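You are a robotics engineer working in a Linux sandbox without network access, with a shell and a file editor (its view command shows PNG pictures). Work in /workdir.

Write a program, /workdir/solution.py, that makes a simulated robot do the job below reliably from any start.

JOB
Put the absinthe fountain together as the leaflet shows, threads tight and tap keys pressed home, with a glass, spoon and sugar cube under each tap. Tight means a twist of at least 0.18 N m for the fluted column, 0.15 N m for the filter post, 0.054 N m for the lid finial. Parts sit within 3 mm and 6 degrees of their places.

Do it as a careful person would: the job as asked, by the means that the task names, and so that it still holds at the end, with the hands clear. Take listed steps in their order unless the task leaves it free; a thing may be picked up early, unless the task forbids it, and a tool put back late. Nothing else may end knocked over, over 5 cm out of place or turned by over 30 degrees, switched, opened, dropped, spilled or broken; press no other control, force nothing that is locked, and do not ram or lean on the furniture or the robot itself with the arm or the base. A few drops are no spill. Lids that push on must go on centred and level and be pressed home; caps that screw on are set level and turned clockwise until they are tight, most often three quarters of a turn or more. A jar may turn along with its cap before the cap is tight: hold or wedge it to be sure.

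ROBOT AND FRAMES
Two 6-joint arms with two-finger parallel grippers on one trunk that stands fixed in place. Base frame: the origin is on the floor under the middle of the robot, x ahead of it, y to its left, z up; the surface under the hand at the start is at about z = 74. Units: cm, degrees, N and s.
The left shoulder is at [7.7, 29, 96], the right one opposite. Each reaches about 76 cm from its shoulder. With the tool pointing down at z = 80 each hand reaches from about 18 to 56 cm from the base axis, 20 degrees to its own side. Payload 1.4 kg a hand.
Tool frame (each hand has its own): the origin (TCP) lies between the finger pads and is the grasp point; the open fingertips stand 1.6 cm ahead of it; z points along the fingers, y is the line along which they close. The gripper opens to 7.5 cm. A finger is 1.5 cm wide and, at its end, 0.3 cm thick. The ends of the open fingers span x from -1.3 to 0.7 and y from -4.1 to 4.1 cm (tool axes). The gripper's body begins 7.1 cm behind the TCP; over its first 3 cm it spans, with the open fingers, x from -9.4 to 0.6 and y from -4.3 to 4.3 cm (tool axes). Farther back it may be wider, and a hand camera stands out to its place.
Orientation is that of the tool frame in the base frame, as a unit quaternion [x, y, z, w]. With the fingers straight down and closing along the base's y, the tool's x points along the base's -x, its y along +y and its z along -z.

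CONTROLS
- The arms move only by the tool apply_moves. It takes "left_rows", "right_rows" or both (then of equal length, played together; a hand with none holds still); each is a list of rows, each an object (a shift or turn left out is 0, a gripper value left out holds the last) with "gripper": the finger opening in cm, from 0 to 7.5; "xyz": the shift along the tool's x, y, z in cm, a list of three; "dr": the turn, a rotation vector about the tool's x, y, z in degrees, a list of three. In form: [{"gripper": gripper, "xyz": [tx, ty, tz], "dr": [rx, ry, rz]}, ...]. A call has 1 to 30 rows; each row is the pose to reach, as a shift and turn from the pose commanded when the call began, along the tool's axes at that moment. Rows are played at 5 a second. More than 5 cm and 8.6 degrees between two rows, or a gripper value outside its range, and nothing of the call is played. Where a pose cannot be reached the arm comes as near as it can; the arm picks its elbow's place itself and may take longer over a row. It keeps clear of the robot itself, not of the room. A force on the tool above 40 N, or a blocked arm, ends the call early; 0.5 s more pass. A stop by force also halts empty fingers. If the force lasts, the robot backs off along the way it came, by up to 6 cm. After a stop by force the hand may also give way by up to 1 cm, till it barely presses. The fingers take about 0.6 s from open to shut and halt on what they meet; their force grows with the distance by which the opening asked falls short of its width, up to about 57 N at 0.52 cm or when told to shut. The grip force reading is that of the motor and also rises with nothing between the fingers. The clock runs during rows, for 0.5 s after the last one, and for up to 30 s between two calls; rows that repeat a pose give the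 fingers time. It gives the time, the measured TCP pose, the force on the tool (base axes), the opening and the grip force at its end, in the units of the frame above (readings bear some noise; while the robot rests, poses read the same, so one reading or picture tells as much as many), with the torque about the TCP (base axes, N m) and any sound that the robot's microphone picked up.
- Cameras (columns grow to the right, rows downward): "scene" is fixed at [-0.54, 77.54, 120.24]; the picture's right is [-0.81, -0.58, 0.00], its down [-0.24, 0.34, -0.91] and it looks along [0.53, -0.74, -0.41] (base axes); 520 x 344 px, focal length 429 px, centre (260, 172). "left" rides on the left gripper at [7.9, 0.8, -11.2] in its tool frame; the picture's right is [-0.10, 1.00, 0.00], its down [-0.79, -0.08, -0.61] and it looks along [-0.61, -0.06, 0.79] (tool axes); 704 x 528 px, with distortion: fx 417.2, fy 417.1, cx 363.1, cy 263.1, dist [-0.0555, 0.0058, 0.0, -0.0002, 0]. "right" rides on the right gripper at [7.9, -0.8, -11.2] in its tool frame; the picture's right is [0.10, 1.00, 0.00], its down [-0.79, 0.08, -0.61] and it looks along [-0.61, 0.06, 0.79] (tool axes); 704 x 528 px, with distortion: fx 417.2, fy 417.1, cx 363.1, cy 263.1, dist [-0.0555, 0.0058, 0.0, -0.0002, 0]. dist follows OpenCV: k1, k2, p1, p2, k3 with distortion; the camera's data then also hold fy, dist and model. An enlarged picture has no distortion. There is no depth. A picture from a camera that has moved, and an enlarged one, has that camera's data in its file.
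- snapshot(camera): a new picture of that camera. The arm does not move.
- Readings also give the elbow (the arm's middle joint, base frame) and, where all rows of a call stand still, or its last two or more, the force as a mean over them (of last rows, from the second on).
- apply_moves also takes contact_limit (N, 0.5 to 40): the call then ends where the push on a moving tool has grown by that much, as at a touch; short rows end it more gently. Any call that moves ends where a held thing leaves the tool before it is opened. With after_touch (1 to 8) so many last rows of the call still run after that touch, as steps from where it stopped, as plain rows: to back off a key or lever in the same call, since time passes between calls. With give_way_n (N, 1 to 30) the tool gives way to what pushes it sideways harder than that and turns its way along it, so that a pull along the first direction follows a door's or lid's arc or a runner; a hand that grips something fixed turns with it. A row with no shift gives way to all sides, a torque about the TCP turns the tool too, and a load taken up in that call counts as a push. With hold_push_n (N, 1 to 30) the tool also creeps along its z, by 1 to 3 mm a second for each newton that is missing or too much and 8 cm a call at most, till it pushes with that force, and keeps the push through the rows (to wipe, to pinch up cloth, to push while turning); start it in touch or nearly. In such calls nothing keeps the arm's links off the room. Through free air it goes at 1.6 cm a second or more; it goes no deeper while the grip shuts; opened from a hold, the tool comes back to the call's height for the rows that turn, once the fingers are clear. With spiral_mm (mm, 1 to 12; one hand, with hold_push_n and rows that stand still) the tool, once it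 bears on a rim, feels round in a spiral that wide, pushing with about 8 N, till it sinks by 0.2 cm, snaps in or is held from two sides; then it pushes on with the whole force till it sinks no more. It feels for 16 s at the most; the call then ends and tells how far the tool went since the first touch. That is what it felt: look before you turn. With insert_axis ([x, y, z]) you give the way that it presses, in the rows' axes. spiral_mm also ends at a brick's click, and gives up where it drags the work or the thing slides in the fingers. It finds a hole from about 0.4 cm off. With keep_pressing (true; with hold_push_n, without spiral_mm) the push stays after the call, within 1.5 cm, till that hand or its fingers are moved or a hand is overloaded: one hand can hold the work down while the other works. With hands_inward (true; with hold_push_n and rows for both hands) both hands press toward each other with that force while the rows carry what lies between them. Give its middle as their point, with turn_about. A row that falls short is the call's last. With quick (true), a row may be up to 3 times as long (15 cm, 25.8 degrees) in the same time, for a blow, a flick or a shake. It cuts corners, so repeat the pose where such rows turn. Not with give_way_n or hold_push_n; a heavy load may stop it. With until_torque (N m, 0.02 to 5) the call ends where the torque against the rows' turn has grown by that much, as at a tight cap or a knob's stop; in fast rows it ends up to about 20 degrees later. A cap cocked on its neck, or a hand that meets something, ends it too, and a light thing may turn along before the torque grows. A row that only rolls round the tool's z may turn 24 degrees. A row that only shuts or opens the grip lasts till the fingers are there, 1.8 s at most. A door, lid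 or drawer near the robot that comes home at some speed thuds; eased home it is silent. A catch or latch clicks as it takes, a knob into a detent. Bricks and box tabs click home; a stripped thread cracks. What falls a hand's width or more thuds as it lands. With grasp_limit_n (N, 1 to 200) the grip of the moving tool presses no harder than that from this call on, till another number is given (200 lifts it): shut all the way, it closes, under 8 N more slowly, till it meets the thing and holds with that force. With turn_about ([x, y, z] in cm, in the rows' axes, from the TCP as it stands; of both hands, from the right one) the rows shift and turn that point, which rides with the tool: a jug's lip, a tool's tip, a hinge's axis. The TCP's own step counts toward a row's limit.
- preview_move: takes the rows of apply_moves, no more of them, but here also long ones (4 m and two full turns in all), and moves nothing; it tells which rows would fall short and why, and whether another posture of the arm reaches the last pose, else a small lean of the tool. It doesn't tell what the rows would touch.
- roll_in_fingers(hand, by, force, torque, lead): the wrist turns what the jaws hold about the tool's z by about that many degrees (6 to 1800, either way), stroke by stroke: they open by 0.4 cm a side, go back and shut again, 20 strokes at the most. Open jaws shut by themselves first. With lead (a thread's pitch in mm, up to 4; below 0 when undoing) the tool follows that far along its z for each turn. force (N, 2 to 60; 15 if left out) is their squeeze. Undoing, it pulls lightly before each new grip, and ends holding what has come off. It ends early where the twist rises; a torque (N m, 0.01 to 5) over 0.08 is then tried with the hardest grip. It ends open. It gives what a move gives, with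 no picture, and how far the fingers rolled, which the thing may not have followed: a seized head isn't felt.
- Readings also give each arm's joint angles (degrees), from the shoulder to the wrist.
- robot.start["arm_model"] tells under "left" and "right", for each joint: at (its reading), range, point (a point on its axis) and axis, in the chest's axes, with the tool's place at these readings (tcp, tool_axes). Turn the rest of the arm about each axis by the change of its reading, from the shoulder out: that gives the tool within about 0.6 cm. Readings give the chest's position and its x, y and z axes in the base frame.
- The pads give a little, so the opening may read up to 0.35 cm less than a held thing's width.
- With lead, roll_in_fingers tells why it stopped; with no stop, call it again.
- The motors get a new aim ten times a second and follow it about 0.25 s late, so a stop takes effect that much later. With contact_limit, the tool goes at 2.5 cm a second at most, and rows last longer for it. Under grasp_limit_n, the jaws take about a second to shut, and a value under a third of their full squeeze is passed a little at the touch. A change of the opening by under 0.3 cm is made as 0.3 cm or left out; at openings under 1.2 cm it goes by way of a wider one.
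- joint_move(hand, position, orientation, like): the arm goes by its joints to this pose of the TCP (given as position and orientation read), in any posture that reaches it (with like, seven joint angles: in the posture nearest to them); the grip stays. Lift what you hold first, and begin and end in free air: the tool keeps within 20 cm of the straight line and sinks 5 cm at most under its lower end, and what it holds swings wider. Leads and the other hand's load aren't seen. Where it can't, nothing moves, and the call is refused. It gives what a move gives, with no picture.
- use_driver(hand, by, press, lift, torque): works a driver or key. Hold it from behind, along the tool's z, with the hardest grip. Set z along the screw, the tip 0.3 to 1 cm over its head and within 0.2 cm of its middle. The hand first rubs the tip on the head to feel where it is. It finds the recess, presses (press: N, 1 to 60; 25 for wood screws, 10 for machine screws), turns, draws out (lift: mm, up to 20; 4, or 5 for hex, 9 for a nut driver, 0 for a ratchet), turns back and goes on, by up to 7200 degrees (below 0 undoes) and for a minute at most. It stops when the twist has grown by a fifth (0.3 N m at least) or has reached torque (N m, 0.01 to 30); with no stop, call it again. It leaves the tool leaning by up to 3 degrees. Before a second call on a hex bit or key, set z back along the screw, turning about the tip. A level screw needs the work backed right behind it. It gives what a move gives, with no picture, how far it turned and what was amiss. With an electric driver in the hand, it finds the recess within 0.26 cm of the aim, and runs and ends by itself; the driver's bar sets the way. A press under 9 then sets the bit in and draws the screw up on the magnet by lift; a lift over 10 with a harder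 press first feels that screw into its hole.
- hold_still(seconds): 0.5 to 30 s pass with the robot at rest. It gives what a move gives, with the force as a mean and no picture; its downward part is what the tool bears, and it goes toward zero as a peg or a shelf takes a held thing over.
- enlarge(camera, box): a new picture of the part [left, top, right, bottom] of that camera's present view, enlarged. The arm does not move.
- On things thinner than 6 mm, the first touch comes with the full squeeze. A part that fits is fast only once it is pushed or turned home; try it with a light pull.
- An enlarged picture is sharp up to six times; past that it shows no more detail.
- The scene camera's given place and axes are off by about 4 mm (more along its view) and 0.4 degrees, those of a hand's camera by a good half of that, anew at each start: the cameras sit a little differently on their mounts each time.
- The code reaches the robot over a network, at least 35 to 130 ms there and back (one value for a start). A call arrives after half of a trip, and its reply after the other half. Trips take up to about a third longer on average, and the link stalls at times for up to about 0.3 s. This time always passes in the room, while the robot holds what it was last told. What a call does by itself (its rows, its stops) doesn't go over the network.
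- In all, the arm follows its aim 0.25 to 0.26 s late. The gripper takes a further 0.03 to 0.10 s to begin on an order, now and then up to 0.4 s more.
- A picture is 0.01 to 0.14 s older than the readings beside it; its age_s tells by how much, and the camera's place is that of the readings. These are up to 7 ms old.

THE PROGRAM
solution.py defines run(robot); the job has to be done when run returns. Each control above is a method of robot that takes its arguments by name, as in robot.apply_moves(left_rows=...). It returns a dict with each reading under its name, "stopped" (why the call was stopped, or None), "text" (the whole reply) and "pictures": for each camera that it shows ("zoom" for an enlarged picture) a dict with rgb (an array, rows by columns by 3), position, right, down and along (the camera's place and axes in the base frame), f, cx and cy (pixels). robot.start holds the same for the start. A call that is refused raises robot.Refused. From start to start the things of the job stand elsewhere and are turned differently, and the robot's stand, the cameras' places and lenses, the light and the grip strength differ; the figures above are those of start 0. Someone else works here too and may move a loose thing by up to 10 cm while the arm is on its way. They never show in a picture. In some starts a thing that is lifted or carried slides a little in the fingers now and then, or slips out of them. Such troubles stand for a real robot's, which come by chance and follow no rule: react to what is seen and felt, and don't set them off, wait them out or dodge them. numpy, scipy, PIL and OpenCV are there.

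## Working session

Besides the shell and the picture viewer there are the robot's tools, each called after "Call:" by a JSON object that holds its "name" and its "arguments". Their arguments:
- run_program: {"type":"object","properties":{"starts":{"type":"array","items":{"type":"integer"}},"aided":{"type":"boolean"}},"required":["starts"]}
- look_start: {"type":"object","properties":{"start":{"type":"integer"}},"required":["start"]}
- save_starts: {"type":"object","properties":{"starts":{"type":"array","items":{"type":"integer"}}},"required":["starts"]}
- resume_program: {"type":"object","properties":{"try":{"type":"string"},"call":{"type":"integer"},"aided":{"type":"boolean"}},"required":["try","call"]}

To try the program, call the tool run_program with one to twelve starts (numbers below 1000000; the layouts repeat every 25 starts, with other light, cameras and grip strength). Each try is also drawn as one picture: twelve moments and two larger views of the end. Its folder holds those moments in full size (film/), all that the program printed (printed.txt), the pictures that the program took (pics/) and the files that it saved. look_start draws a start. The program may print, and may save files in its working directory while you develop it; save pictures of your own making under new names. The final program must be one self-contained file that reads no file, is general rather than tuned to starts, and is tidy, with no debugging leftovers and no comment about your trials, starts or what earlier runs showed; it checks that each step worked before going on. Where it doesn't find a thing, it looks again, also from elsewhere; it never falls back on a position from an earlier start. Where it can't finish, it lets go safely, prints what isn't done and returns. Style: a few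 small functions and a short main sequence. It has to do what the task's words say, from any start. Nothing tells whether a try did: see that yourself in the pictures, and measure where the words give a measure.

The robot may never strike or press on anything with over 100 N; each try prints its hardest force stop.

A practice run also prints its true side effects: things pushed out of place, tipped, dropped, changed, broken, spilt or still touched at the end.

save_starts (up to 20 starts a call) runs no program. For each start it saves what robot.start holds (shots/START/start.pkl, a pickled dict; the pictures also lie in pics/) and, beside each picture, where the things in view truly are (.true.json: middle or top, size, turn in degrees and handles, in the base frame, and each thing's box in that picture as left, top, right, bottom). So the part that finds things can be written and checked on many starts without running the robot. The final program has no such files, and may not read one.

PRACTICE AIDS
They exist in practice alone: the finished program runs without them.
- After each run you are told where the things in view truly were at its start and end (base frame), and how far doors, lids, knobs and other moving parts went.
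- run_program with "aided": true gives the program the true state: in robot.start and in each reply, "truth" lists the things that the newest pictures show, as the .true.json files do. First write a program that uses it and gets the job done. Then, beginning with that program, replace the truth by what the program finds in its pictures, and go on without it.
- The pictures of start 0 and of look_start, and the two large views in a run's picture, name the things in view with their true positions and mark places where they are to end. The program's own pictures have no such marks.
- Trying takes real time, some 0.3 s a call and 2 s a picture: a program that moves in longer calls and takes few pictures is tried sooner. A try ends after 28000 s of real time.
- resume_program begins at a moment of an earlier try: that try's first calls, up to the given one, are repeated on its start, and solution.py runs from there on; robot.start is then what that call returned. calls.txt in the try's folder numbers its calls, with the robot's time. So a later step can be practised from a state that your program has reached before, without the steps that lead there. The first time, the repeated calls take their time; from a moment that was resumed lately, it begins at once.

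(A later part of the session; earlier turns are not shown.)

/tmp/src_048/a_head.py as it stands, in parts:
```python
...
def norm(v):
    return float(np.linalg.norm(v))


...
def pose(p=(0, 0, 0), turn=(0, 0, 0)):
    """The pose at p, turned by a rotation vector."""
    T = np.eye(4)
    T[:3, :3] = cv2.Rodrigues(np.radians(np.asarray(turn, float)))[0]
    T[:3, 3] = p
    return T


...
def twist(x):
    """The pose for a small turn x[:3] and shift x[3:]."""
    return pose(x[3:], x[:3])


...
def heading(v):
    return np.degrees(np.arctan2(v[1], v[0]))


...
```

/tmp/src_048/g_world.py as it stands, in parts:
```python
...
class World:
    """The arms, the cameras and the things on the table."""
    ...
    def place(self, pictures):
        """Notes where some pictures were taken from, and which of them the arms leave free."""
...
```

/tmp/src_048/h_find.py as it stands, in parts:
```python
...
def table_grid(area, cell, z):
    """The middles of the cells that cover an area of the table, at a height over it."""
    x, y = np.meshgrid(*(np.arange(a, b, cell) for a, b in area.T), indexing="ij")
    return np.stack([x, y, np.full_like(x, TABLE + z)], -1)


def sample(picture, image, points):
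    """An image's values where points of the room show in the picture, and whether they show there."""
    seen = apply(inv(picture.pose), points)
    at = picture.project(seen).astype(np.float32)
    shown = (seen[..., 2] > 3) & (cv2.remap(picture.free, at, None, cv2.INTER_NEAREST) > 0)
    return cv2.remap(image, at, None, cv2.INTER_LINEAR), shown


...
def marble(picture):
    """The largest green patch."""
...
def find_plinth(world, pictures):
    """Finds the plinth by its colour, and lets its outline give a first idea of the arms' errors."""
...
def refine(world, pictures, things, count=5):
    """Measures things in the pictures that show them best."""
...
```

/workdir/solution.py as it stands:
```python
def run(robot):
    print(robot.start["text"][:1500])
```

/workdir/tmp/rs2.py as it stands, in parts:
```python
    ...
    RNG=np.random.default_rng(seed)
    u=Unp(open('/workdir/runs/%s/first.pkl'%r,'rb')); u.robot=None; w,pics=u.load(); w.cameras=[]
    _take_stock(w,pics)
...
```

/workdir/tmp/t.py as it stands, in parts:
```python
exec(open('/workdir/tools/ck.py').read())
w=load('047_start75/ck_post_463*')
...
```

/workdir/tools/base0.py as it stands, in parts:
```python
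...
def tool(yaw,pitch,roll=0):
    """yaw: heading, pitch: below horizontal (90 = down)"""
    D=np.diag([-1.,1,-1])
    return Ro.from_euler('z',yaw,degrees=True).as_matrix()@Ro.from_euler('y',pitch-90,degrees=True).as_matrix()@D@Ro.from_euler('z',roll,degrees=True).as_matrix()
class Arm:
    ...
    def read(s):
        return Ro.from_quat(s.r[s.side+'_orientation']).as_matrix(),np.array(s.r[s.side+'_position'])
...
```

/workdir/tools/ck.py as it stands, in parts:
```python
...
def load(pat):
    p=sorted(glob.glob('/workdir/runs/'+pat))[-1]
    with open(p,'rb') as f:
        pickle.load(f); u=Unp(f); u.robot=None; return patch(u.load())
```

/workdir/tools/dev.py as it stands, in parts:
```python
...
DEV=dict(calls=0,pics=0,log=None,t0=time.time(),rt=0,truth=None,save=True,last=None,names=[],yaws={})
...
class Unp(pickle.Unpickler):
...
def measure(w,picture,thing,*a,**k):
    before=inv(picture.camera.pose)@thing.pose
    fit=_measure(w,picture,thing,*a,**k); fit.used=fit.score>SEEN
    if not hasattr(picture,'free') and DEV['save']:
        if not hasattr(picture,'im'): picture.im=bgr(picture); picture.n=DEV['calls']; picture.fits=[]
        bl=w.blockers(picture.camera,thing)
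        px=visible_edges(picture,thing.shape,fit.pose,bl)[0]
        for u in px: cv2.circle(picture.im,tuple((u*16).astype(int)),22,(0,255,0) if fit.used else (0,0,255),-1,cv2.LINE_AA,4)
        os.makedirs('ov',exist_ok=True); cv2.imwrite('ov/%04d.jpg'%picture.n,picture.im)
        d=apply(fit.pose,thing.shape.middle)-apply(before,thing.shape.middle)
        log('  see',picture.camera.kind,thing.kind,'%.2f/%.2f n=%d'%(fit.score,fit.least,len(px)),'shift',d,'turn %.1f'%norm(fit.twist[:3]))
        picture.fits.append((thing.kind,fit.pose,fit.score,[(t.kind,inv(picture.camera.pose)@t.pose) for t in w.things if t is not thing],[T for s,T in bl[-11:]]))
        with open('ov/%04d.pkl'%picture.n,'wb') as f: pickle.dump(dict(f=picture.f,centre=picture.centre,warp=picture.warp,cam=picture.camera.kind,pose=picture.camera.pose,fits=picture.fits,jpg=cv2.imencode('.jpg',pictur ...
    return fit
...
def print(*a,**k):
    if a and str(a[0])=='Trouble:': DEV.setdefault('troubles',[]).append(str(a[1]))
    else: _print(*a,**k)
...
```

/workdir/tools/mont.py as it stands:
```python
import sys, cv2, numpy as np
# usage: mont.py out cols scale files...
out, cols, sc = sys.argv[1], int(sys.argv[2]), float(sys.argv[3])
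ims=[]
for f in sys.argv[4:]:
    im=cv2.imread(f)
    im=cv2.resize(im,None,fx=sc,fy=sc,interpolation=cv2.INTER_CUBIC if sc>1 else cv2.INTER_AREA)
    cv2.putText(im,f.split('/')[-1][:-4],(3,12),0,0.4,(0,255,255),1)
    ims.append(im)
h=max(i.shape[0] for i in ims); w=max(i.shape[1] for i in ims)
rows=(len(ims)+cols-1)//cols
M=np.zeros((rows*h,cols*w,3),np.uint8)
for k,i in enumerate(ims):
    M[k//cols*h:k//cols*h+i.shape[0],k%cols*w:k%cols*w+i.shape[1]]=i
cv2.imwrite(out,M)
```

```bash
cd /workdir; P=runs/048_start23; awk '$2>1050 && $2<1340' $P/calls.txt | awk '{printf "%s:%d:%s ",$1,$2,substr($4,1,1)}' | cut -c1-1800; echo; python3 - <<'E'
import json,glob,numpy as np
P='/workdir/runs/048_start23/'
calls=[l.split() for l in open(P+'calls.txt')]
pc=[int(c[0]) for c in calls if c[3] in('enlarge','snapshot')]
fs=sorted([f for f in glob.glob(P+'pics/*.png') if '000_' not in f],key=lambda f:int(f.split('/')[-1].split('_')[0]))
print(len(pc),len(fs))
sel=[f for f,c in zip(fs,pc) if 1085<float(calls[c-1][1])<1330]
open('/workdir/tmp/sel.txt','w').write(' '.join(sel)); print(len(sel))
E
python3 tools/mont.py tmp/m.png 7 0.33 $(cat tmp/sel.txt)
```

```text
553:1051:a 554:1051:s 555:1054:a 556:1054:s 557:1059:a 558:1059:s 559:1062:a 560:1062:s 561:1065:a 562:1065:s 563:1068:a 564:1068:s 565:1073:a 566:1073:s 567:1075:a 568:1075:s 569:1081:a 570:1082:s 571:1084:a 572:1084:s 573:1090:a 574:1094:a 575:1094:s 576:1097:a 577:1097:s 578:1101:a 579:1101:s 580:1103:a 581:1104:s 582:1106:a 583:1106:s 584:1109:a 585:1109:s 586:1113:a 587:1113:s 588:1115:a 589:1115:s 590:1120:a 591:1123:a 592:1124:s 593:1126:a 594:1126:s 595:1134:a 596:1134:e 597:1139:a 598:1139:e 599:1149:a 600:1154:a 601:1154:e 602:1155:a 603:1156:a 604:1156:e 605:1158:a 606:1160:a 607:1161:a 608:1162:a 609:1162:e 610:1168:a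 611:1171:a 612:1172:a 613:1173:a 614:1175:a 615:1175:e 616:1176:e 617:1185:a 618:1188:a 619:1194:a 620:1194:e 621:1194:e 622:1195:a 623:1196:a 624:1196:e 625:1198:a 626:1200:a 627:1201:a 628:1202:a 629:1202:e 630:1207:a 631:1208:a 632:1211:a 633:1212:a 634:1213:a 635:1215:a 636:1215:e 637:1215:e 638:1220:a 639:1226:a 640:1232:a 641:1232:e 642:1232:e 643:1232:e 644:1232:e 645:1232:e 646:1234:a 647:1238:a 648:1239:a 649:1244:a 650:1250:a 651:1250:e 652:1253:a 653:1253:e 654:1255:a 655:1255:e 656:1259:a 657:1263:a 658:1263:e 659:1267:a 660:1267:e 661:1273:a 662:1276:a 663:1277:e 664:1280:a 665:1284:a 666:1285:e 667:1289:a 668:1290:e 669:1294:a 670:1294:e 671:1299:a 672:1305:a 673:1305:e 674:1310:a 675:1310:e 676:1313:a 677:1317:a 678:1317:s 679:1320:a 680:1320:s 681:1324:a 682:1324:s 683:1328:a 684:1328:s 685:1331:a 686:1331:s 687:1334:a 688:1334:s 689:1338:a 690:1338:s 

763 762
43
```

View /workdir/tmp/m.png

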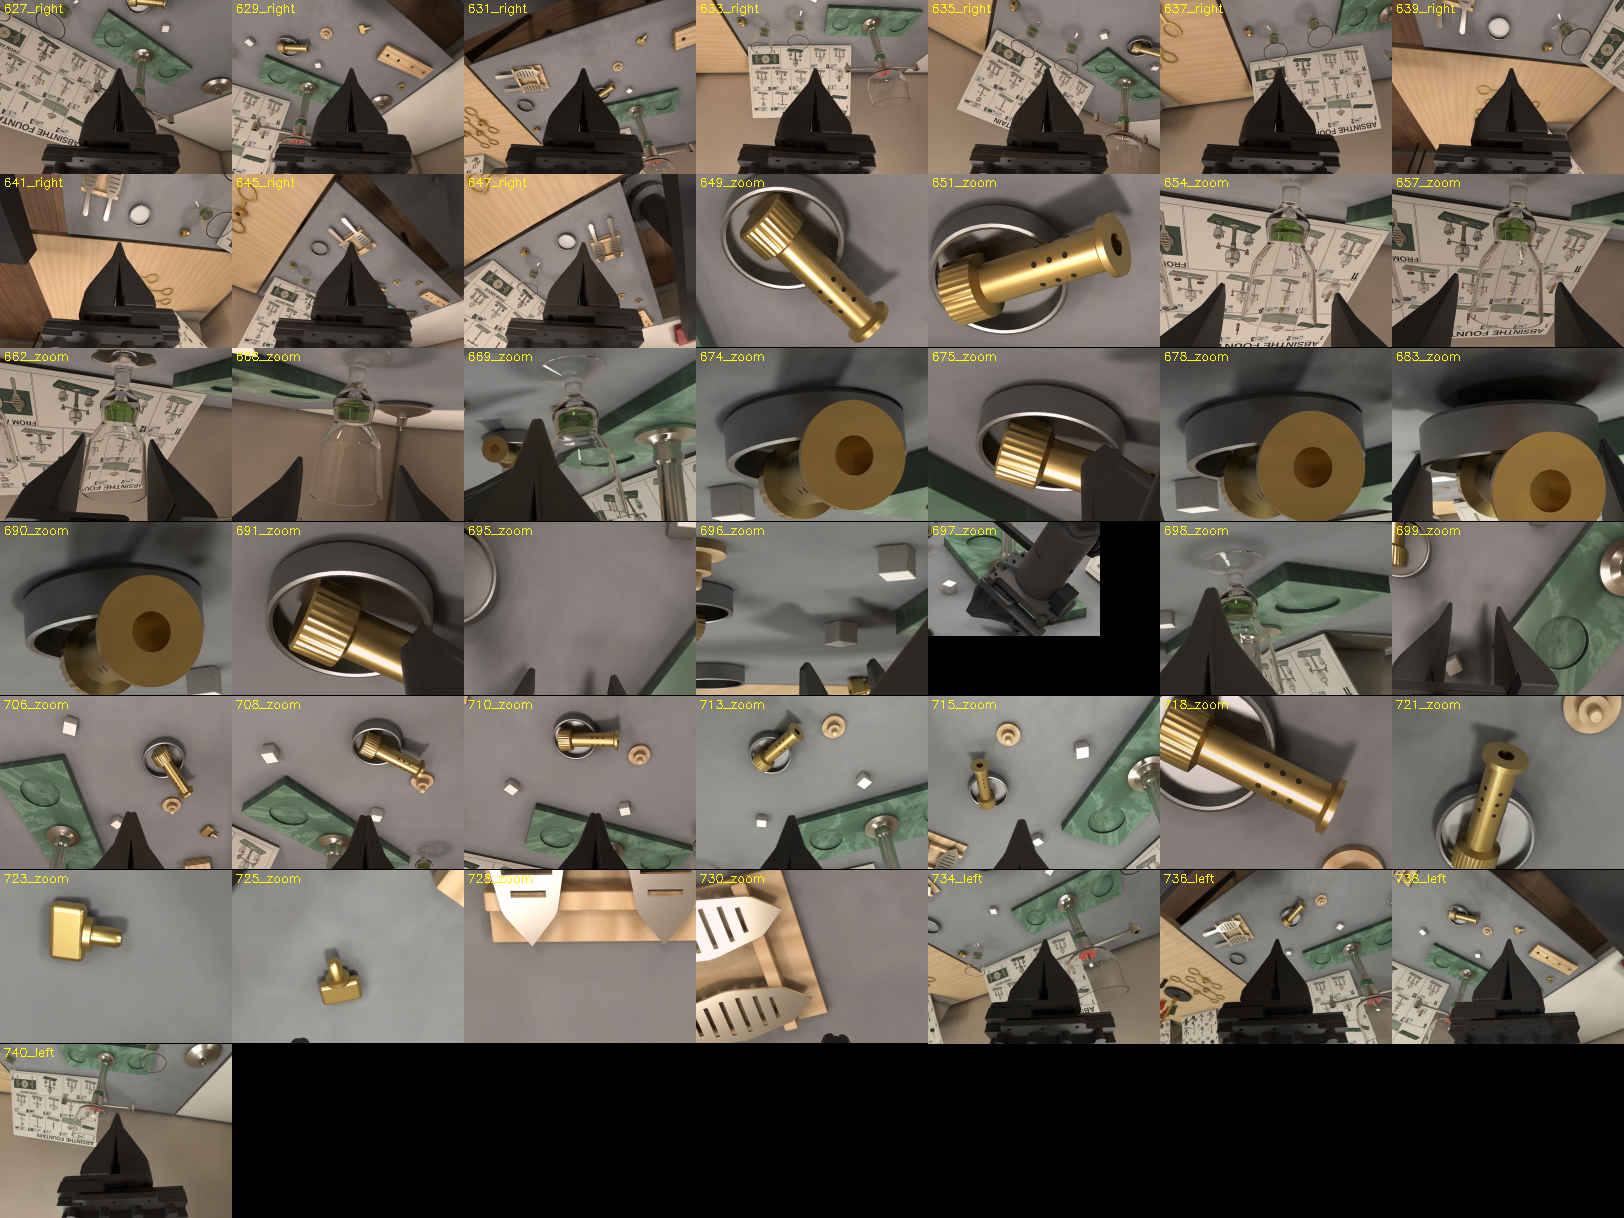

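```bash
cd /workdir; printf "exec(open('/workdir/tools/dev.py').read())\nrun=guard(lambda w: None)\n" > solution.py; grep -l "world%d\|world{s}" tools/*.py; cat tools/ck.py; ls tmp/world*.pkl | head -3
```

```text
tools/sim.py
exec(open('/workdir/tools/dev.py').read())
DEV['log']=sys.stdout
def load(pat):
    p=sorted(glob.glob('/workdir/runs/'+pat))[-1]
    with open(p,'rb') as f:
        pickle.load(f); u=Unp(f); u.robot=None; return patch(u.load())
tmp/world0.pkl
tmp/world1.pkl
tmp/world10.pkl
```

Call:
{"name": "run_program", "arguments": {"starts": [20,23,21,22,24], "aided": true}}

```text
start 20: the program ran to its end; ended at 1523 s after 647 calls; force stops 0; side effects: none; picture: runs/051_start20/film.png
truly, at the start (base frame, cm): marble plinth middle [52.4, -7.0, 76.5], turned -92.0 degrees; bell foot middle [44.9, 13.3, 75.1], turned 9.0 degrees; green knop middle [42.4, 5.6, 74.8], turned 91.0 degrees; tap crosspiece middle [33.8, -10.4, 75.5], turned -97.0 degrees; rubber gasket middle [42.1, -14.4, 75.6], turned -78.0 degrees; fountain bowl middle [63.7, 16.1, 78.5], turned 106.0 degrees; domed lid middle [50.4, 24.2, 76.2], turned 176.0 degrees; pewter saucer middle [49.5, -31.5, 74.7], turned -98.0 degrees; absinthe glass middle [61.6, -32.6, 79.2], turned -166.0 degrees; slotted spoon middle [35.8, -40.0, 75.6], turned -99.0 degrees; sugar cube middle [37.4, -24.0, 74.7], turned 168.0 degrees; pewter saucer middle [64.7, -19.6, 74.7], turned -69.0 degrees; absinthe glass middle [50.2, -43.1, 79.2], turned -41.0 degrees; slotted spoon middle [41.2, -40.8, 75.6], turned -99.0 degrees; sugar cube middle [64.9, -39.8, 74.7], turned -139.0 degrees; fluted column middle [35.6, 28.4, 84.6], turned -87.0 degrees
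truly, at the end (base frame, cm): marble plinth middle [52.4, -7.0, 76.5], turned -92.0 degrees; bell foot middle [44.9, 13.3, 75.1], turned 9.0 degrees; green knop middle [42.4, 5.6, 74.8], turned 91.0 degrees; tap crosspiece middle [33.8, -10.4, 75.5], turned -97.0 degrees; rubber gasket middle [42.1, -14.4, 75.6], turned -78.0 degrees; fountain bowl middle [63.7, 16.1, 78.5], turned 106.0 degrees; domed lid middle [50.4, 24.2, 76.2], turned 176.0 degrees; pewter saucer middle [49.5, -31.5, 74.7], turned -98.0 degrees; absinthe glass middle [61.6, -32.6, 79.2], turned -166.0 degrees; slotted spoon middle [35.8, -40.0, 75.6], turned -99.0 degrees; sugar cube middle [37.4, -24.0, 74.7], turned 168.0 degrees; pewter saucer middle [64.7, -19.6, 74.7], turned -69.0 degrees; absinthe glass middle [50.2, -43.1, 79.2], turned -41.0 degrees; slotted spoon middle [41.2, -40.8, 75.6], turned -99.0 degrees; sugar cube middle [64.9, -39.8, 74.7], turned -139.0 degrees; fluted column middle [35.6, 28.4, 84.6], turned -87.0 degrees
FAILED can't find the column
{}
calls 647 pics 278 real 1119 robot 992 cpu 130 mem 331

start 23: the program ran to its end; ended at 162 s after 70 calls; force stops 0; side effects: none; picture: runs/051_start23/film.png
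truly, at the start (base frame, cm): marble plinth middle [57.4, 6.4, 76.5], turned 91.0 degrees; bell foot middle [45.8, 23.1, 75.1], turned -52.0 degrees; green knop middle [45.1, -6.1, 74.8], turned -112.0 degrees; tap crosspiece middle [29.3, -5.5, 75.5], turned -82.0 degrees; rubber gasket middle [37.7, 3.2, 75.6], turned -91.0 degrees; fountain bowl middle [70.5, 29.9, 78.5], turned -3.0 degrees; domed lid middle [52.1, 35.2, 76.2], turned -81.0 degrees; pewter saucer middle [44.3, -22.2, 74.7], turned -98.0 degrees; absinthe glass middle [56.7, -17.2, 79.2], turned -64.0 degrees; slotted spoon middle [30.6, -26.4, 75.6], turned -99.0 degrees; sugar cube middle [47.3, 5.3, 74.7], turned -145.0 degrees; pewter saucer middle [43.9, -32.3, 74.7], turned -96.0 degrees; absinthe glass middle [59.5, -28.5, 79.2], turned -27.0 degrees; slotted spoon middle [35.9, -27.3, 75.6], turned -99.0 degrees; sugar cube middle [49.6, -12.8, 74.7], turned 153.0 degrees; fluted column middle [32.0, 35.1, 84.6], turned -84.0 degrees
truly, at the end (base frame, cm): marble plinth middle [57.4, 6.4, 76.5], turned 91.0 degrees; bell foot middle [45.8, 23.1, 75.1], turned -52.0 degrees; green knop middle [45.1, -6.1, 74.8], turned -112.0 degrees; tap crosspiece middle [29.3, -5.5, 75.5], turned -82.0 degrees; rubber gasket middle [37.7, 3.2, 75.6], turned -91.0 degrees; fountain bowl middle [70.5, 29.9, 78.5], turned -3.0 degrees; domed lid middle [52.1, 35.2, 76.2], turned -81.0 degrees; pewter saucer middle [44.3, -22.2, 74.7], turned -98.0 degrees; absinthe glass middle [56.7, -17.2, 79.2], turned -64.0 degrees; slotted spoon middle [30.6, -26.4, 75.6], turned -99.0 degrees; sugar cube middle [47.3, 5.3, 74.7], turned -145.0 degrees; pewter saucer middle [43.9, -32.3, 74.7], turned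 -96.0 degrees; absinthe glass middle [59.5, -28.5, 79.2], turned -27.0 degrees; slotted spoon middle [35.9, -27.3, 75.6], turned -99.0 degrees; sugar cube middle [49.6, -12.8, 74.7], turned 153.0 degrees; fluted column middle [32.0, 35.1, 84.6], turned -84.0 degrees
{}
calls 70 pics 30 real 172 robot 110 cpu 31 mem 326

start 21: the program ran to its end; ended at 168 s after 72 calls; force stops 0; side effects: none; picture: runs/051_start21/film.png
truly, at the start (base frame, cm): marble plinth middle [47.6, -3.4, 76.5], turned -91.0 degrees; bell foot middle [63.0, 1.5, 75.1], turned 142.0 degrees; green knop middle [25.7, 7.6, 74.8], turned 82.0 degrees; tap crosspiece middle [31.0, -3.0, 75.5], turned -90.0 degrees; rubber gasket middle [38.3, -9.6, 75.6], turned -97.0 degrees; fountain bowl middle [75.1, 24.3, 78.5], turned -50.0 degrees; domed lid middle [43.6, 30.4, 76.2], turned -119.0 degrees; pewter saucer middle [56.8, -32.8, 74.7], turned 93.0 degrees; absinthe glass middle [46.8, -36.9, 79.2], turned 13.0 degrees; slotted spoon middle [32.3, -30.9, 75.6], turned -97.0 degrees; sugar cube middle [24.8, -40.5, 74.7], turned 106.0 degrees; pewter saucer middle [48.3, -25.8, 74.7], turned 176.0 degrees; absinthe glass middle [63.3, -14.4, 79.2], turned -116.0 degrees; slotted spoon middle [37.7, -31.5, 75.6], turned -97.0 degrees; sugar cube middle [31.4, -17.9, 74.7], turned 98.0 degrees; fluted column middle [32.0, 28.3, 84.6], turned -95.0 degrees
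truly, at the end (base frame, cm): marble plinth middle [47.6, -3.4, 76.5], turned -91.0 degrees; bell foot middle [63.0, 1.5, 75.1], turned 142.0 degrees; green knop middle [25.7, 7.6, 74.8], turned 82.0 degrees; tap crosspiece middle [31.0, -3.0, 75.5], turned -90.0 degrees; rubber gasket middle [38.3, -9.6, 75.6], turned -97.0 degrees; fountain bowl middle [75.1, 24.3, 78.5], turned -50.0 degrees; domed lid middle [43.6, 30.4, 76.2], turned -119.0 degrees; pewter saucer middle [56.8, -32.8, 74.7], turned 93.0 degrees; absinthe glass middle [46.8, -36.9, 79.2], turned 13.0 degrees; slotted spoon middle [32.3, -30.9, 75.6], turned -97.0 degrees; sugar cube middle [24.8, -40.5, 74.7], turned 106.0 degrees; pewter saucer middle [48.3, -25.8, 74.7], turned 176.0 degrees; absinthe glass middle [63.3, -14.4, 79.2], turned -116.0 degrees; slotted spoon middle [37.7, -31.5, 75.6], turned -97.0 degrees; sugar cube middle [31.4, -17.9, 74.7], turned 98.0 degrees; fluted column middle [32.0, 28.3, 84.6], turned -95.0 degrees
{}
calls 72 pics 30 real 210 robot 117 cpu 31 mem 322

start 22: the program ran to its end; ended at 162 s after 72 calls; force stops 0; side effects: none; picture: runs/051_start22/film.png
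truly, at the start (base frame, cm): marble plinth middle [54.0, -8.0, 76.5], turned -90.0 degrees; bell foot middle [45.8, 16.2, 75.1], turned 87.0 degrees; green knop middle [43.0, 6.9, 74.8], turned 46.0 degrees; tap crosspiece middle [34.3, -16.9, 75.5], turned 89.0 degrees; rubber gasket middle [40.4, -14.9, 75.6], turned -95.0 degrees; fountain bowl middle [70.2, 2.0, 78.5], turned 172.0 degrees; domed lid middle [47.5, 32.2, 76.2], turned -113.0 degrees; pewter saucer middle [67.7, -17.5, 74.7], turned 91.0 degrees; absinthe glass middle [56.6, -29.4, 79.2], turned -159.0 degrees; slotted spoon middle [37.0, -39.4, 75.6], turned -87.0 degrees; sugar cube middle [30.6, -37.1, 74.7], turned -38.0 degrees; pewter saucer middle [42.6, -23.2, 74.7], turned 24.0 degrees; absinthe glass middle [53.5, -45.5, 79.2], turned 134.0 degrees; slotted spoon middle [42.4, -39.2, 75.6], turned -87.0 degrees; sugar cube middle [63.8, -8.9, 74.7], turned -88.0 degrees; fluted column middle [37.1, 28.1, 84.6], turned -95.0 degrees
truly, at the end (base frame, cm): marble plinth middle [54.0, -8.0, 76.5], turned -90.0 degrees; bell foot middle [45.8, 16.2, 75.1], turned 87.0 degrees; green knop middle [43.0, 6.9, 74.8], turned 46.0 degrees; tap crosspiece middle [34.3, -16.9, 75.5], turned 89.0 degrees; rubber gasket middle [40.4, -14.9, 75.6], turned -95.0 degrees; fountain bowl middle [70.2, 2.0, 78.5], turned 172.0 degrees; domed lid middle [47.5, 32.2, 76.2], turned -113.0 degrees; pewter saucer middle [67.7, -17.5, 74.7], turned 91.0 degrees; absinthe glass middle [56.6, -29.4, 79.2], turned -159.0 degrees; slotted spoon middle [37.0, -39.4, 75.6], turned -87.0 degrees; sugar cube middle [30.6, -37.1, 74.7], turned -38.0 degrees; pewter saucer middle [42.6, -23.2, 74.7], turned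 24.0 degrees; absinthe glass middle [53.5, -45.5, 79.2], turned 134.0 degrees; slotted spoon middle [42.4, -39.2, 75.6], turned -87.0 degrees; sugar cube middle [63.8, -8.9, 74.7], turned -88.0 degrees; fluted column middle [37.1, 28.1, 84.6], turned -95.0 degrees
{}
calls 72 pics 30 real 240 robot 115 cpu 31 mem 328

start 24: the program ran to its end; ended at 163 s after 72 calls; force stops 0; side effects: none; picture: runs/051_start24/film.png
truly, at the start (base frame, cm): marble plinth middle [48.9, -4.3, 76.5], turned -91.0 degrees; bell foot middle [45.4, 17.5, 75.1], turned -64.0 degrees; green knop middle [25.8, 3.8, 74.8], turned 77.0 degrees; tap crosspiece middle [31.0, -3.0, 75.5], turned -90.0 degrees; rubber gasket middle [38.0, -7.7, 75.6], turned -92.0 degrees; fountain bowl middle [62.5, 15.9, 78.5], turned -1.0 degrees; domed lid middle [48.3, 29.4, 76.2], turned -175.0 degrees; pewter saucer middle [70.6, -41.4, 74.7], turned -161.0 degrees; absinthe glass middle [61.3, -23.0, 79.2], turned 165.0 degrees; slotted spoon middle [31.9, -30.3, 75.6], turned -86.0 degrees; sugar cube middle [63.0, -5.6, 74.7], turned 134.0 degrees; pewter saucer middle [46.1, -25.2, 74.7], turned -90.0 degrees; absinthe glass middle [58.6, -32.8, 79.2], turned -155.0 degrees; slotted spoon middle [37.3, -29.8, 75.6], turned -86.0 degrees; sugar cube middle [50.1, -31.5, 74.7], turned -64.0 degrees; fluted column middle [33.3, 28.7, 84.6], turned -94.0 degrees
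truly, at the end (base frame, cm): marble plinth middle [48.9, -4.3, 76.5], turned -91.0 degrees; bell foot middle [45.4, 17.5, 75.1], turned -64.0 degrees; green knop middle [25.8, 3.8, 74.8], turned 77.0 degrees; tap crosspiece middle [31.0, -3.0, 75.5], turned -90.0 degrees; rubber gasket middle [38.0, -7.7, 75.6], turned -92.0 degrees; fountain bowl middle [62.5, 15.9, 78.5], turned -1.0 degrees; domed lid middle [48.3, 29.4, 76.2], turned -175.0 degrees; pewter saucer middle [70.6, -41.4, 74.7], turned -161.0 degrees; absinthe glass middle [61.3, -23.0, 79.2], turned 165.0 degrees; slotted spoon middle [31.9, -30.3, 75.6], turned -86.0 degrees; sugar cube middle [63.0, -5.6, 74.7], turned 134.0 degrees; pewter saucer middle [46.1, -25.2, 74.7], turned -90.0 degrees; absinthe glass middle [58.6, -32.8, 79.2], turned -155.0 degrees; slotted spoon middle [37.3, -29.8, 75.6], turned -86.0 degrees; sugar cube middle [50.1, -31.5, 74.7], turned -64.0 degrees; fluted column middle [33.3, 28.7, 84.6], turned -94.0 degrees
{}
calls 72 pics 30 real 257 robot 115 cpu 31 mem 328
```

```bash
cd /workdir; ls runs/051_start20 | head -20; grep -v "^\[[0-9]*\] *travel\|slide" runs/051_start20/log.txt | cut -c1-170 | grep -v "see.*shift" | head -70
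```

```text
again_140_6.pkl
again_192_8.pkl
again_235_18.pkl
again_277_18.pkl
again_300_19.pkl
again_356_19.pkl
again_389_20.pkl
again_428_21.pkl
again_481_21.pkl
again_504_22.pkl
again_523_23.pkl
again_575_23.pkl
again_632_23.pkl
again_75_18.pkl
again_75_19.pkl
again_75_20.pkl
again_92_6.pkl
calls.txt
film
film.png
[1] YAW {'plinth': -92.0}
[48] seek leaflet [ 74.6 -19.6  74. ] 0.24 20
[48] seek rack [36.6 20.4 74. ] 0.32 20
[48] seek rest [ 41.34 -34.53  74.  ] 0.32 20
[48] seek gasket [43.6  9.2 74. ] 0.28 20
[48] seek stand [43.6  9.2 72.6] 0.34 20
[48] seek knop [45.6 17.2 74. ] 0.23 20
[48] seek crosspiece [35.2 -7.4 74. ] 0.31 20
[48] seek post [33.92  2.33 75.43] 0.29 20
[48] seek sugar [ 39.2 -20.8  74. ] 0.27 20
[48] seek key [37.65  8.72 75.01] 0.32 20
[48] seek key [ 42.97 -13.6   75.01] 0.29 20
[48] seek finial [ 29.15 -12.17  75.32] 0.22 20
[48] seek foot [ 39.4 -41.8  74. ] 0.13 20
[48] seek lid [43.6 16.  74. ] 0.12 20
[48] seek column [ 74.71 -17.05  75.4 ] 0.23 20
[49] edge 29.599999999999937
[75] seek finial [34.84  7.49 75.32] 0.25 3
[75] seek key [37.98  8.55 75.01] 0.34 3
[75] seek finial [ 41.33 -10.88  75.32] 0.22 3
[75] seek key [ 42.35 -11.92  75.01] 0.20 3
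[75] seek finial [ 29.64 -10.97  75.32] 0.19 3
[75] seek key [ 29.82 -10.24  75.01] 0.22 3
[80] is_there gasket False [43.55  9.44 74.  ]
[92] seek gasket [43.33  8.82 75.4 ] 0.20 5
[96] is_there gasket False [43.33  8.82 75.4 ]
[96] seek gasket [51.13 21.02 75.4 ] 0.18 5
[101] is_there gasket False [51.13 21.02 75.4 ]
[101] seek gasket [52.53 21.62 74.  ] 0.15 5
[105] is_there gasket False [52.53 21.62 74.  ]
[140] seek gasket [ 43.8 -22.   74. ] 0.48 17
[144] is_there gasket False [ 44.03 -22.16  74.01]
[144] seek gasket [ 36.  -18.2  74. ] 0.35 17
[148] is_there gasket False [ 35.9  -18.14  73.98]
[148] seek gasket [44.   9.2 74. ] 0.30 17
[153] is_there gasket True [43.67  9.54 74.01]
[153] find_again gasket at [43.67  9.54 74.01] lean 1
[153] is_there knop False [46.03 17.31 74.08]
[192] seek knop [43.4 -0.2 74. ] 0.41 19
[197] is_there knop True [43.47 -0.34 74.02]
[197] find_again knop at [43.47 -0.34 74.02] lean 1
[203] is_there crosspiece True [35.31 -7.15 74.01]
[210] is_there post True [34.01  2.43 75.15]
[217] is_there sugar True [ 39.19 -20.61  73.96]
[222] is_there key False [37.96  8.64 75.04]
[235] seek key [38.09  8.49 75.01] 0.27 5
[239] is_there key False [38.21  8.38 75.1 ]
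[277] seek key [38.25  8.2  75.01] 0.31 18
[282] is_there key True [38.05  8.42 74.99]
[282] find_again key at [38.05  8.42 74.99] lean 104
[288] is_there finial False [ 41.33 -10.88  75.32]
[300] seek finial [33.04  4.38 75.32] 0.32 5
[304] is_there finial False [33.04  4.38 75.32]
[304] seek finial [30.47 -2.66 75.32] 0.24 5
[312] is_there finial False [30.47 -2.66 75.32]
[312] seek finial [27.71 -3.49 75.32] 0.21 5
[319] is_there finial False [27.71 -3.49 75.32]
[356] seek finial [ 29.6 -12.4  74. ] 0.24 18
[360] is_there finial False [ 29.6 -12.4  74. ]
[360] seek finial [17.07 42.32 75.32] 0.30 18
[365] is_there finial False [17.07 42.32 75.32]
[365] seek finial [67.79  0.96 75.32] 0.23 18
[371] is_there finial True [68.01  0.88 75.34]
[371] find_again finial at [68.01  0.88 75.34] lean 103
[377] is_there key False [ 29.82 -10.24  75.01]
[389] seek key [33.3   1.81 75.01] 0.34 5
[396] is_there key False [33.05  1.99 74.98]
[396] seek key [16.7   2.54 75.01] 0.27 5
[405] is_there key False [16.7   2.54 75.01]
[405] seek key [43.67 -4.32 75.01] 0.25 5
```

```bash
cd /workdir; export OMP_NUM_THREADS=1 OPENBLAS_NUM_THREADS=1; ls runs/051_start20/*.pkl | grep -v again; ls runs/*/first.pkl | wc -l; cat > tmp/fp.py <<'E'
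import sys; A=sys.argv[1:]
exec(open('/workdir/tools/ck.py').read())
DEV['save']=False
u=Unp(open('/workdir/runs/%s/first.pkl'%A[0],'rb')); u.robot=None; w,pics=u.load(); w.cameras=[]
m0=World.measure
def m(w,p,t,*a,**k):
    f=m0(w,p,t,*a,**k); print(pics.index(p),p.camera.kind,'%.2f %.2f n=%d'%(f.score,f.least,f.count),np.round(t.position,1),'%.1f'%heading(t.pose[:3,0]),'turn %.1f'%norm(f.twist[:3]),np.round(f.twist[3:],1)); return f
World.measure=m
w.place(pics)
ims=[]
for p in pics:
    im=p.rgb[:,:,::-1].copy(); k=marble(p); cs,_=cv2.findContours(np.uint8(k),0,1); cv2.drawContours(im,cs,-1,(0,0,255),3); cv2.putText(im,str(pics.index(p)),(10,50),0,2,(0,255,255),3); ims.append(cv2.resize(im,None,fx=.45,fy=.45))
cv2.imwrite('/workdir/tmp/m.png',np.vstack([np.hstack(ims[i:i+5]) for i in range(0,20,5)]))
pl=w.plinth=find_plinth(w,pics); w.things.append(pl); print('refine'); refine(w,pics,[pl],len(pics))
for a in w.arms: print(a.name,a.tool.offsets)
E
python3 tmp/fp.py 051_start20
```

```text
runs/051_start20/first.pkl
64
14 right 0.43 0.00 n=128 [51.7 -3.  74. ] 93.7 turn 16.2 [-0.4  1.5 -1.6]
10 right 0.84 0.81 n=98 [51.7 -4.2 74. ] 88.2 turn 4.6 [-2.8 -3.4  0.1]
11 right 0.84 0.77 n=107 [52.8 -3.3 74. ] 89.3 turn 1.9 [-0.7  0.  -0.8]
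15 right 0.84 0.83 n=86 [53.  -3.7 74. ] 89.2 turn 0.5 [0.  0.2 0.2]
13 right 0.82 0.81 n=85 [53.1 -3.8 74. ] 89.3 turn 0.3 [-0.5 -0.   0.6]
1 left 0.46 0.44 n=123 [53.2 -3.4 74. ] 89.6 turn 7.5 [ 7.4  0.9 -1.9]
0 left 0.08 -0.00 n=121 [53.2 -3.4 74. ] 89.6 turn 1.3 [-0.5 -0.9  0.1]
12 right 0.77 0.76 n=82 [53.5 -3.4 74. ] 89.5 turn 0.9 [-0.  -0.2 -0.1]
2 left 0.37 0.00 n=99 [53.9 -3.6 74. ] 88.7 turn 1.0 [ 0.3 -0.9  0.3]
5 left 0.14 0.04 n=110 [53.9 -3.6 74. ] 88.7 turn 3.2 [ 1.5 -2.2 -3.3]
3 left 0.08 0.00 n=89 [53.9 -3.6 74. ] 88.7 turn 2.2 [-0.6 -1.2  1. ]
17 right 0.71 0.67 n=25 [54.  -3.6 74. ] 88.7 turn 0.1 [-0.2 -0.1  0. ]
18 right 0.46 0.12 n=87 [53.8 -3.  74. ] 89.1 turn 0.2 [-0.4 -0.5  0.4]
refine
0 left 0.15 0.15 n=266 [53.8 -3.  74. ] 89.1 turn 1.6 [0.9 0.2 0.5]
1 left 0.29 0.02 n=288 [53.8 -3.  74. ] 89.1 turn 0.9 [-0.1  0.   0.3]
2 left 0.34 0.09 n=230 [53.8 -3.  74. ] 89.1 turn 0.5 [ 0.5  0.1 -0.2]
4 left 0.14 0.10 n=362 [53.8 -3.  74. ] 89.1 turn 1.3 [ 1.2 -0.7 -0.9]
5 left 0.14 0.12 n=233 [53.8 -3.  74. ] 89.1 turn 3.1 [ 1.6 -0.8 -3. ]
10 right 0.62 0.57 n=216 [53.9 -3.3 74. ] 89.2 turn 0.3 [-0.1  0.3  0.2]
11 right 0.66 0.53 n=249 [53.8 -3.3 74. ] 89.3 turn 0.2 [-0.   0.3  0.1]
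14 right 0.62 0.57 n=320 [53.8 -3.3 74. ] 89.3 turn 0.1 [-0.1  0.1  0.1]
15 right 0.62 0.53 n=199 [53.8 -3.3 74. ] 89.4 turn 0.3 [0.  0.2 0.1]
left [-0.02 -0.32 -0.03 -4.06 -2.17 -5.57]
right [ 0.78 -0.24 -0.14 -1.92 -2.21  0.1 ]
```

View /workdir/tmp/m.png

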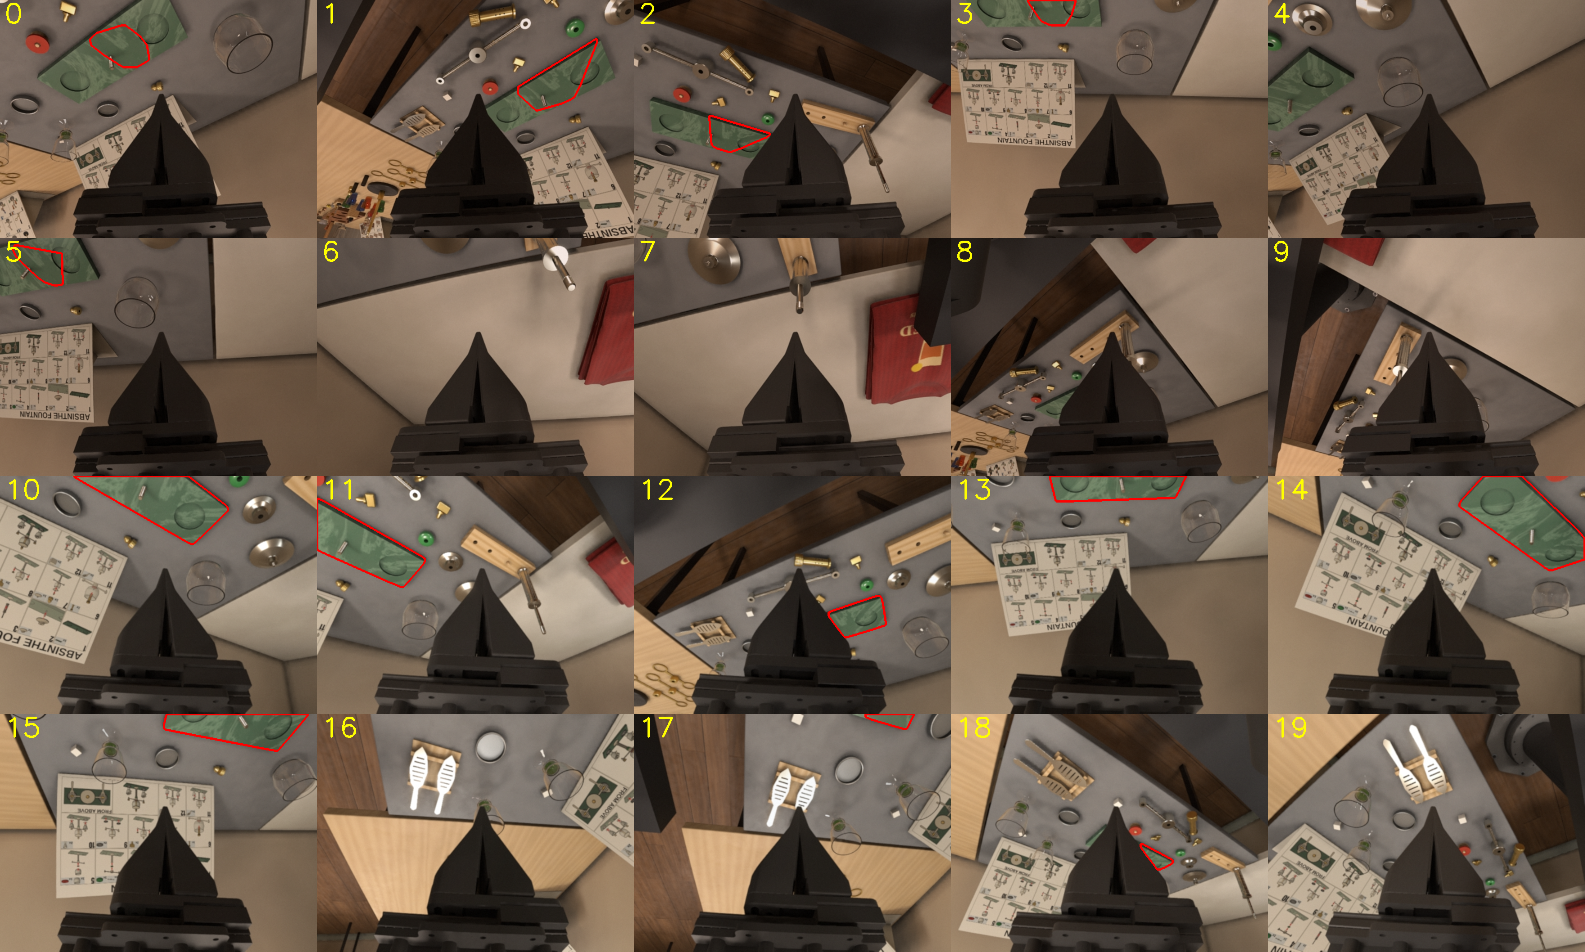

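```bash
cd /workdir; export OMP_NUM_THREADS=1 OPENBLAS_NUM_THREADS=1; cat > tmp/gs.py <<'E'
import sys; A=sys.argv[1:]
exec(open('/workdir/tools/ck.py').read())
DEV['save']=False; DEV['log']=open('/dev/null','w')
for r in A:
    u=Unp(open(r,'rb')); u.robot=None; w,pics=u.load(); w.cameras=[]; w.place(pics)
    cells=table_grid(np.array([[32,-35],[70,35]]),1,0); out=r.split('/')[-2]
    for arm in w.arms:
        ps=[p for p in pics if p.camera is arm.camera]
        S=np.concatenate([rgb[shown] for rgb,shown in(sample(p,p.rgb,cells) for p in ps)]).astype(float)
        grey=np.median(S,0); N=(S+4)/(grey+4); gr=N[:,1]/N[:,0]; gb=N[:,1]/N[:,2]
        m=(gr>1.12)&(gb>1.05)
        out+=' | %s g/r %.2f share %.2f gr %s gb %s'%(grey.astype(int),grey[1]/grey[0],m.mean(),np.percentile(gr[m],[10,50]).round(2),np.percentile(gb[m],[10,50]).round(2))
    print(out,flush=True)
E
python3 tmp/gs.py $(ls runs/*/first.pkl | tail -24)
```

```text
046_start56 | [109 105  97] g/r 0.96 share 0.13 gr [1.17 1.22] gb [1.12 1.17] | [120 113 105] g/r 0.94 share 0.10 gr [1.18 1.24] gb [1.13 1.16]
046_start57 | [135 134 136] g/r 0.99 share 0.09 gr [1.17 1.22] gb [1.13 1.16] | [150 150 147] g/r 1.00 share 0.13 gr [1.18 1.24] gb [1.12 1.16]
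046_start59 | [133 129 117] g/r 0.97 share 0.17 gr [1.18 1.23] gb [1.12 1.16] | [151 137 120] g/r 0.91 share 0.18 gr [1.19 1.24] gb [1.13 1.17]
046_start60 | [142 141 133] g/r 0.99 share 0.18 gr [1.16 1.21] gb [1.12 1.15] | [132 130 122] g/r 0.98 share 0.16 gr [1.19 1.24] gb [1.14 1.18]
046_start61 | [113 116 110] g/r 1.03 share 0.19 gr [1.19 1.23] gb [1.13 1.17] | [123 122 113] g/r 0.99 share 0.16 gr [1.2  1.25] gb [1.14 1.17]
046_start62 | [129 131 127] g/r 1.02 share 0.14 gr [1.18 1.23] gb [1.13 1.17] | [141 142 137] g/r 1.01 share 0.16 gr [1.18 1.24] gb [1.13 1.17]
046_start63 | [127 129 117] g/r 1.02 share 0.20 gr [1.16 1.2 ] gb [1.11 1.14] | [114 115 106] g/r 1.01 share 0.22 gr [1.17 1.21] gb [1.12 1.15]
047_start75 | [102 111 110] g/r 1.09 share 0.19 gr [1.18 1.22] gb [1.13 1.16] | [104 113 110] g/r 1.09 share 0.21 gr [1.18 1.23] gb [1.13 1.16]
047_start78 | [133 134 124] g/r 1.01 share 0.16 gr [1.18 1.23] gb [1.11 1.15] | [115 114 106] g/r 0.99 share 0.11 gr [1.2  1.25] gb [1.14 1.18]
047_start79 | [115 112  97] g/r 0.97 share 0.12 gr [1.17 1.21] gb [1.11 1.15] | [96 89 77] g/r 0.93 share 0.11 gr [1.19 1.27] gb [1.13 1.17]
047_start84 | [114 118 111] g/r 1.04 share 0.17 gr [1.18 1.22] gb [1.12 1.15] | [127 132 124] g/r 1.04 share 0.17 gr [1.19 1.24] gb [1.13 1.17]
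047_start86 | [ 93 100  99] g/r 1.08 share 0.18 gr [1.17 1.22] gb [1.13 1.16] | [ 91 101 104] g/r 1.11 share 0.16 gr [1.18 1.23] gb [1.13 1.16]
047_start88 | [106 107  95] g/r 1.01 share 0.20 gr [1.18 1.22] gb [1.12 1.16] | [123 131 119] g/r 1.07 share 0.21 gr [1.19 1.23] gb [1.13 1.16]
047_start89 | [118 116 104] g/r 0.98 share 0.11 gr [1.18 1.24] gb [1.14 1.17] | [105 103  91] g/r 0.98 share 0.14 gr [1.18 1.24] gb [1.14 1.18]
047_start90 | [117 116 110] g/r 0.99 share 0.13 gr [1.18 1.22] gb [1.14 1.17] | [104 111 111] g/r 1.07 share 0.11 gr [1.2  1.25] gb [1.15 1.18]
047_start91 | [134 133 124] g/r 0.99 share 0.13 gr [1.18 1.22] gb [1.14 1.17] | [132 139 133] g/r 1.05 share 0.15 gr [1.18 1.24] gb [1.13 1.17]
047_start92 | [117 112  99] g/r 0.96 share 0.13 gr [1.17 1.21] gb [1.13 1.16] | [109 105  92] g/r 0.96 share 0.12 gr [1.17 1.24] gb [1.14 1.17]
047_start93 | [139 135 122] g/r 0.97 share 0.14 gr [1.19 1.23] gb [1.13 1.16] | [134 129 138] g/r 0.96 share 0.13 gr [1.2  1.25] gb [1.14 1.18]
047_start94 | [100  98  90] g/r 0.98 share 0.14 gr [1.19 1.23] gb [1.13 1.16] | [95 98 95] g/r 1.03 share 0.09 gr [1.21 1.26] gb [1.14 1.17]
051_start20 | [98 89 77] g/r 0.91 share 0.18 gr [1.17 1.21] gb [1.12 1.15] | [117 111 101] g/r 0.95 share 0.13 gr [1.21 1.25] gb [1.15 1.17]
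051_start21 | [101 100  91] g/r 0.99 share 0.14 gr [1.18 1.22] gb [1.14 1.17] | [111 110 102] g/r 0.99 share 0.13 gr [1.2  1.24] gb [1.15 1.18]
051_start22 | [120 116 109] g/r 0.97 share 0.17 gr [1.19 1.22] gb [1.14 1.16] | [150 145 138] g/r 0.97 share 0.15 gr [1.2  1.25] gb [1.14 1.17]
051_start23 | [127 129 121] g/r 1.02 share 0.20 gr [1.19 1.24] gb [1.12 1.16] | [126 121 113] g/r 0.96 share 0.19 gr [1.2  1.24] gb [1.13 1.17]
051_start24 | [ 98 101  95] g/r 1.03 share 0.12 gr [1.19 1.23] gb [1.13 1.16] | [109 111 105] g/r 1.02 share 0.11 gr [1.2  1.26] gb [1.14 1.17]
```

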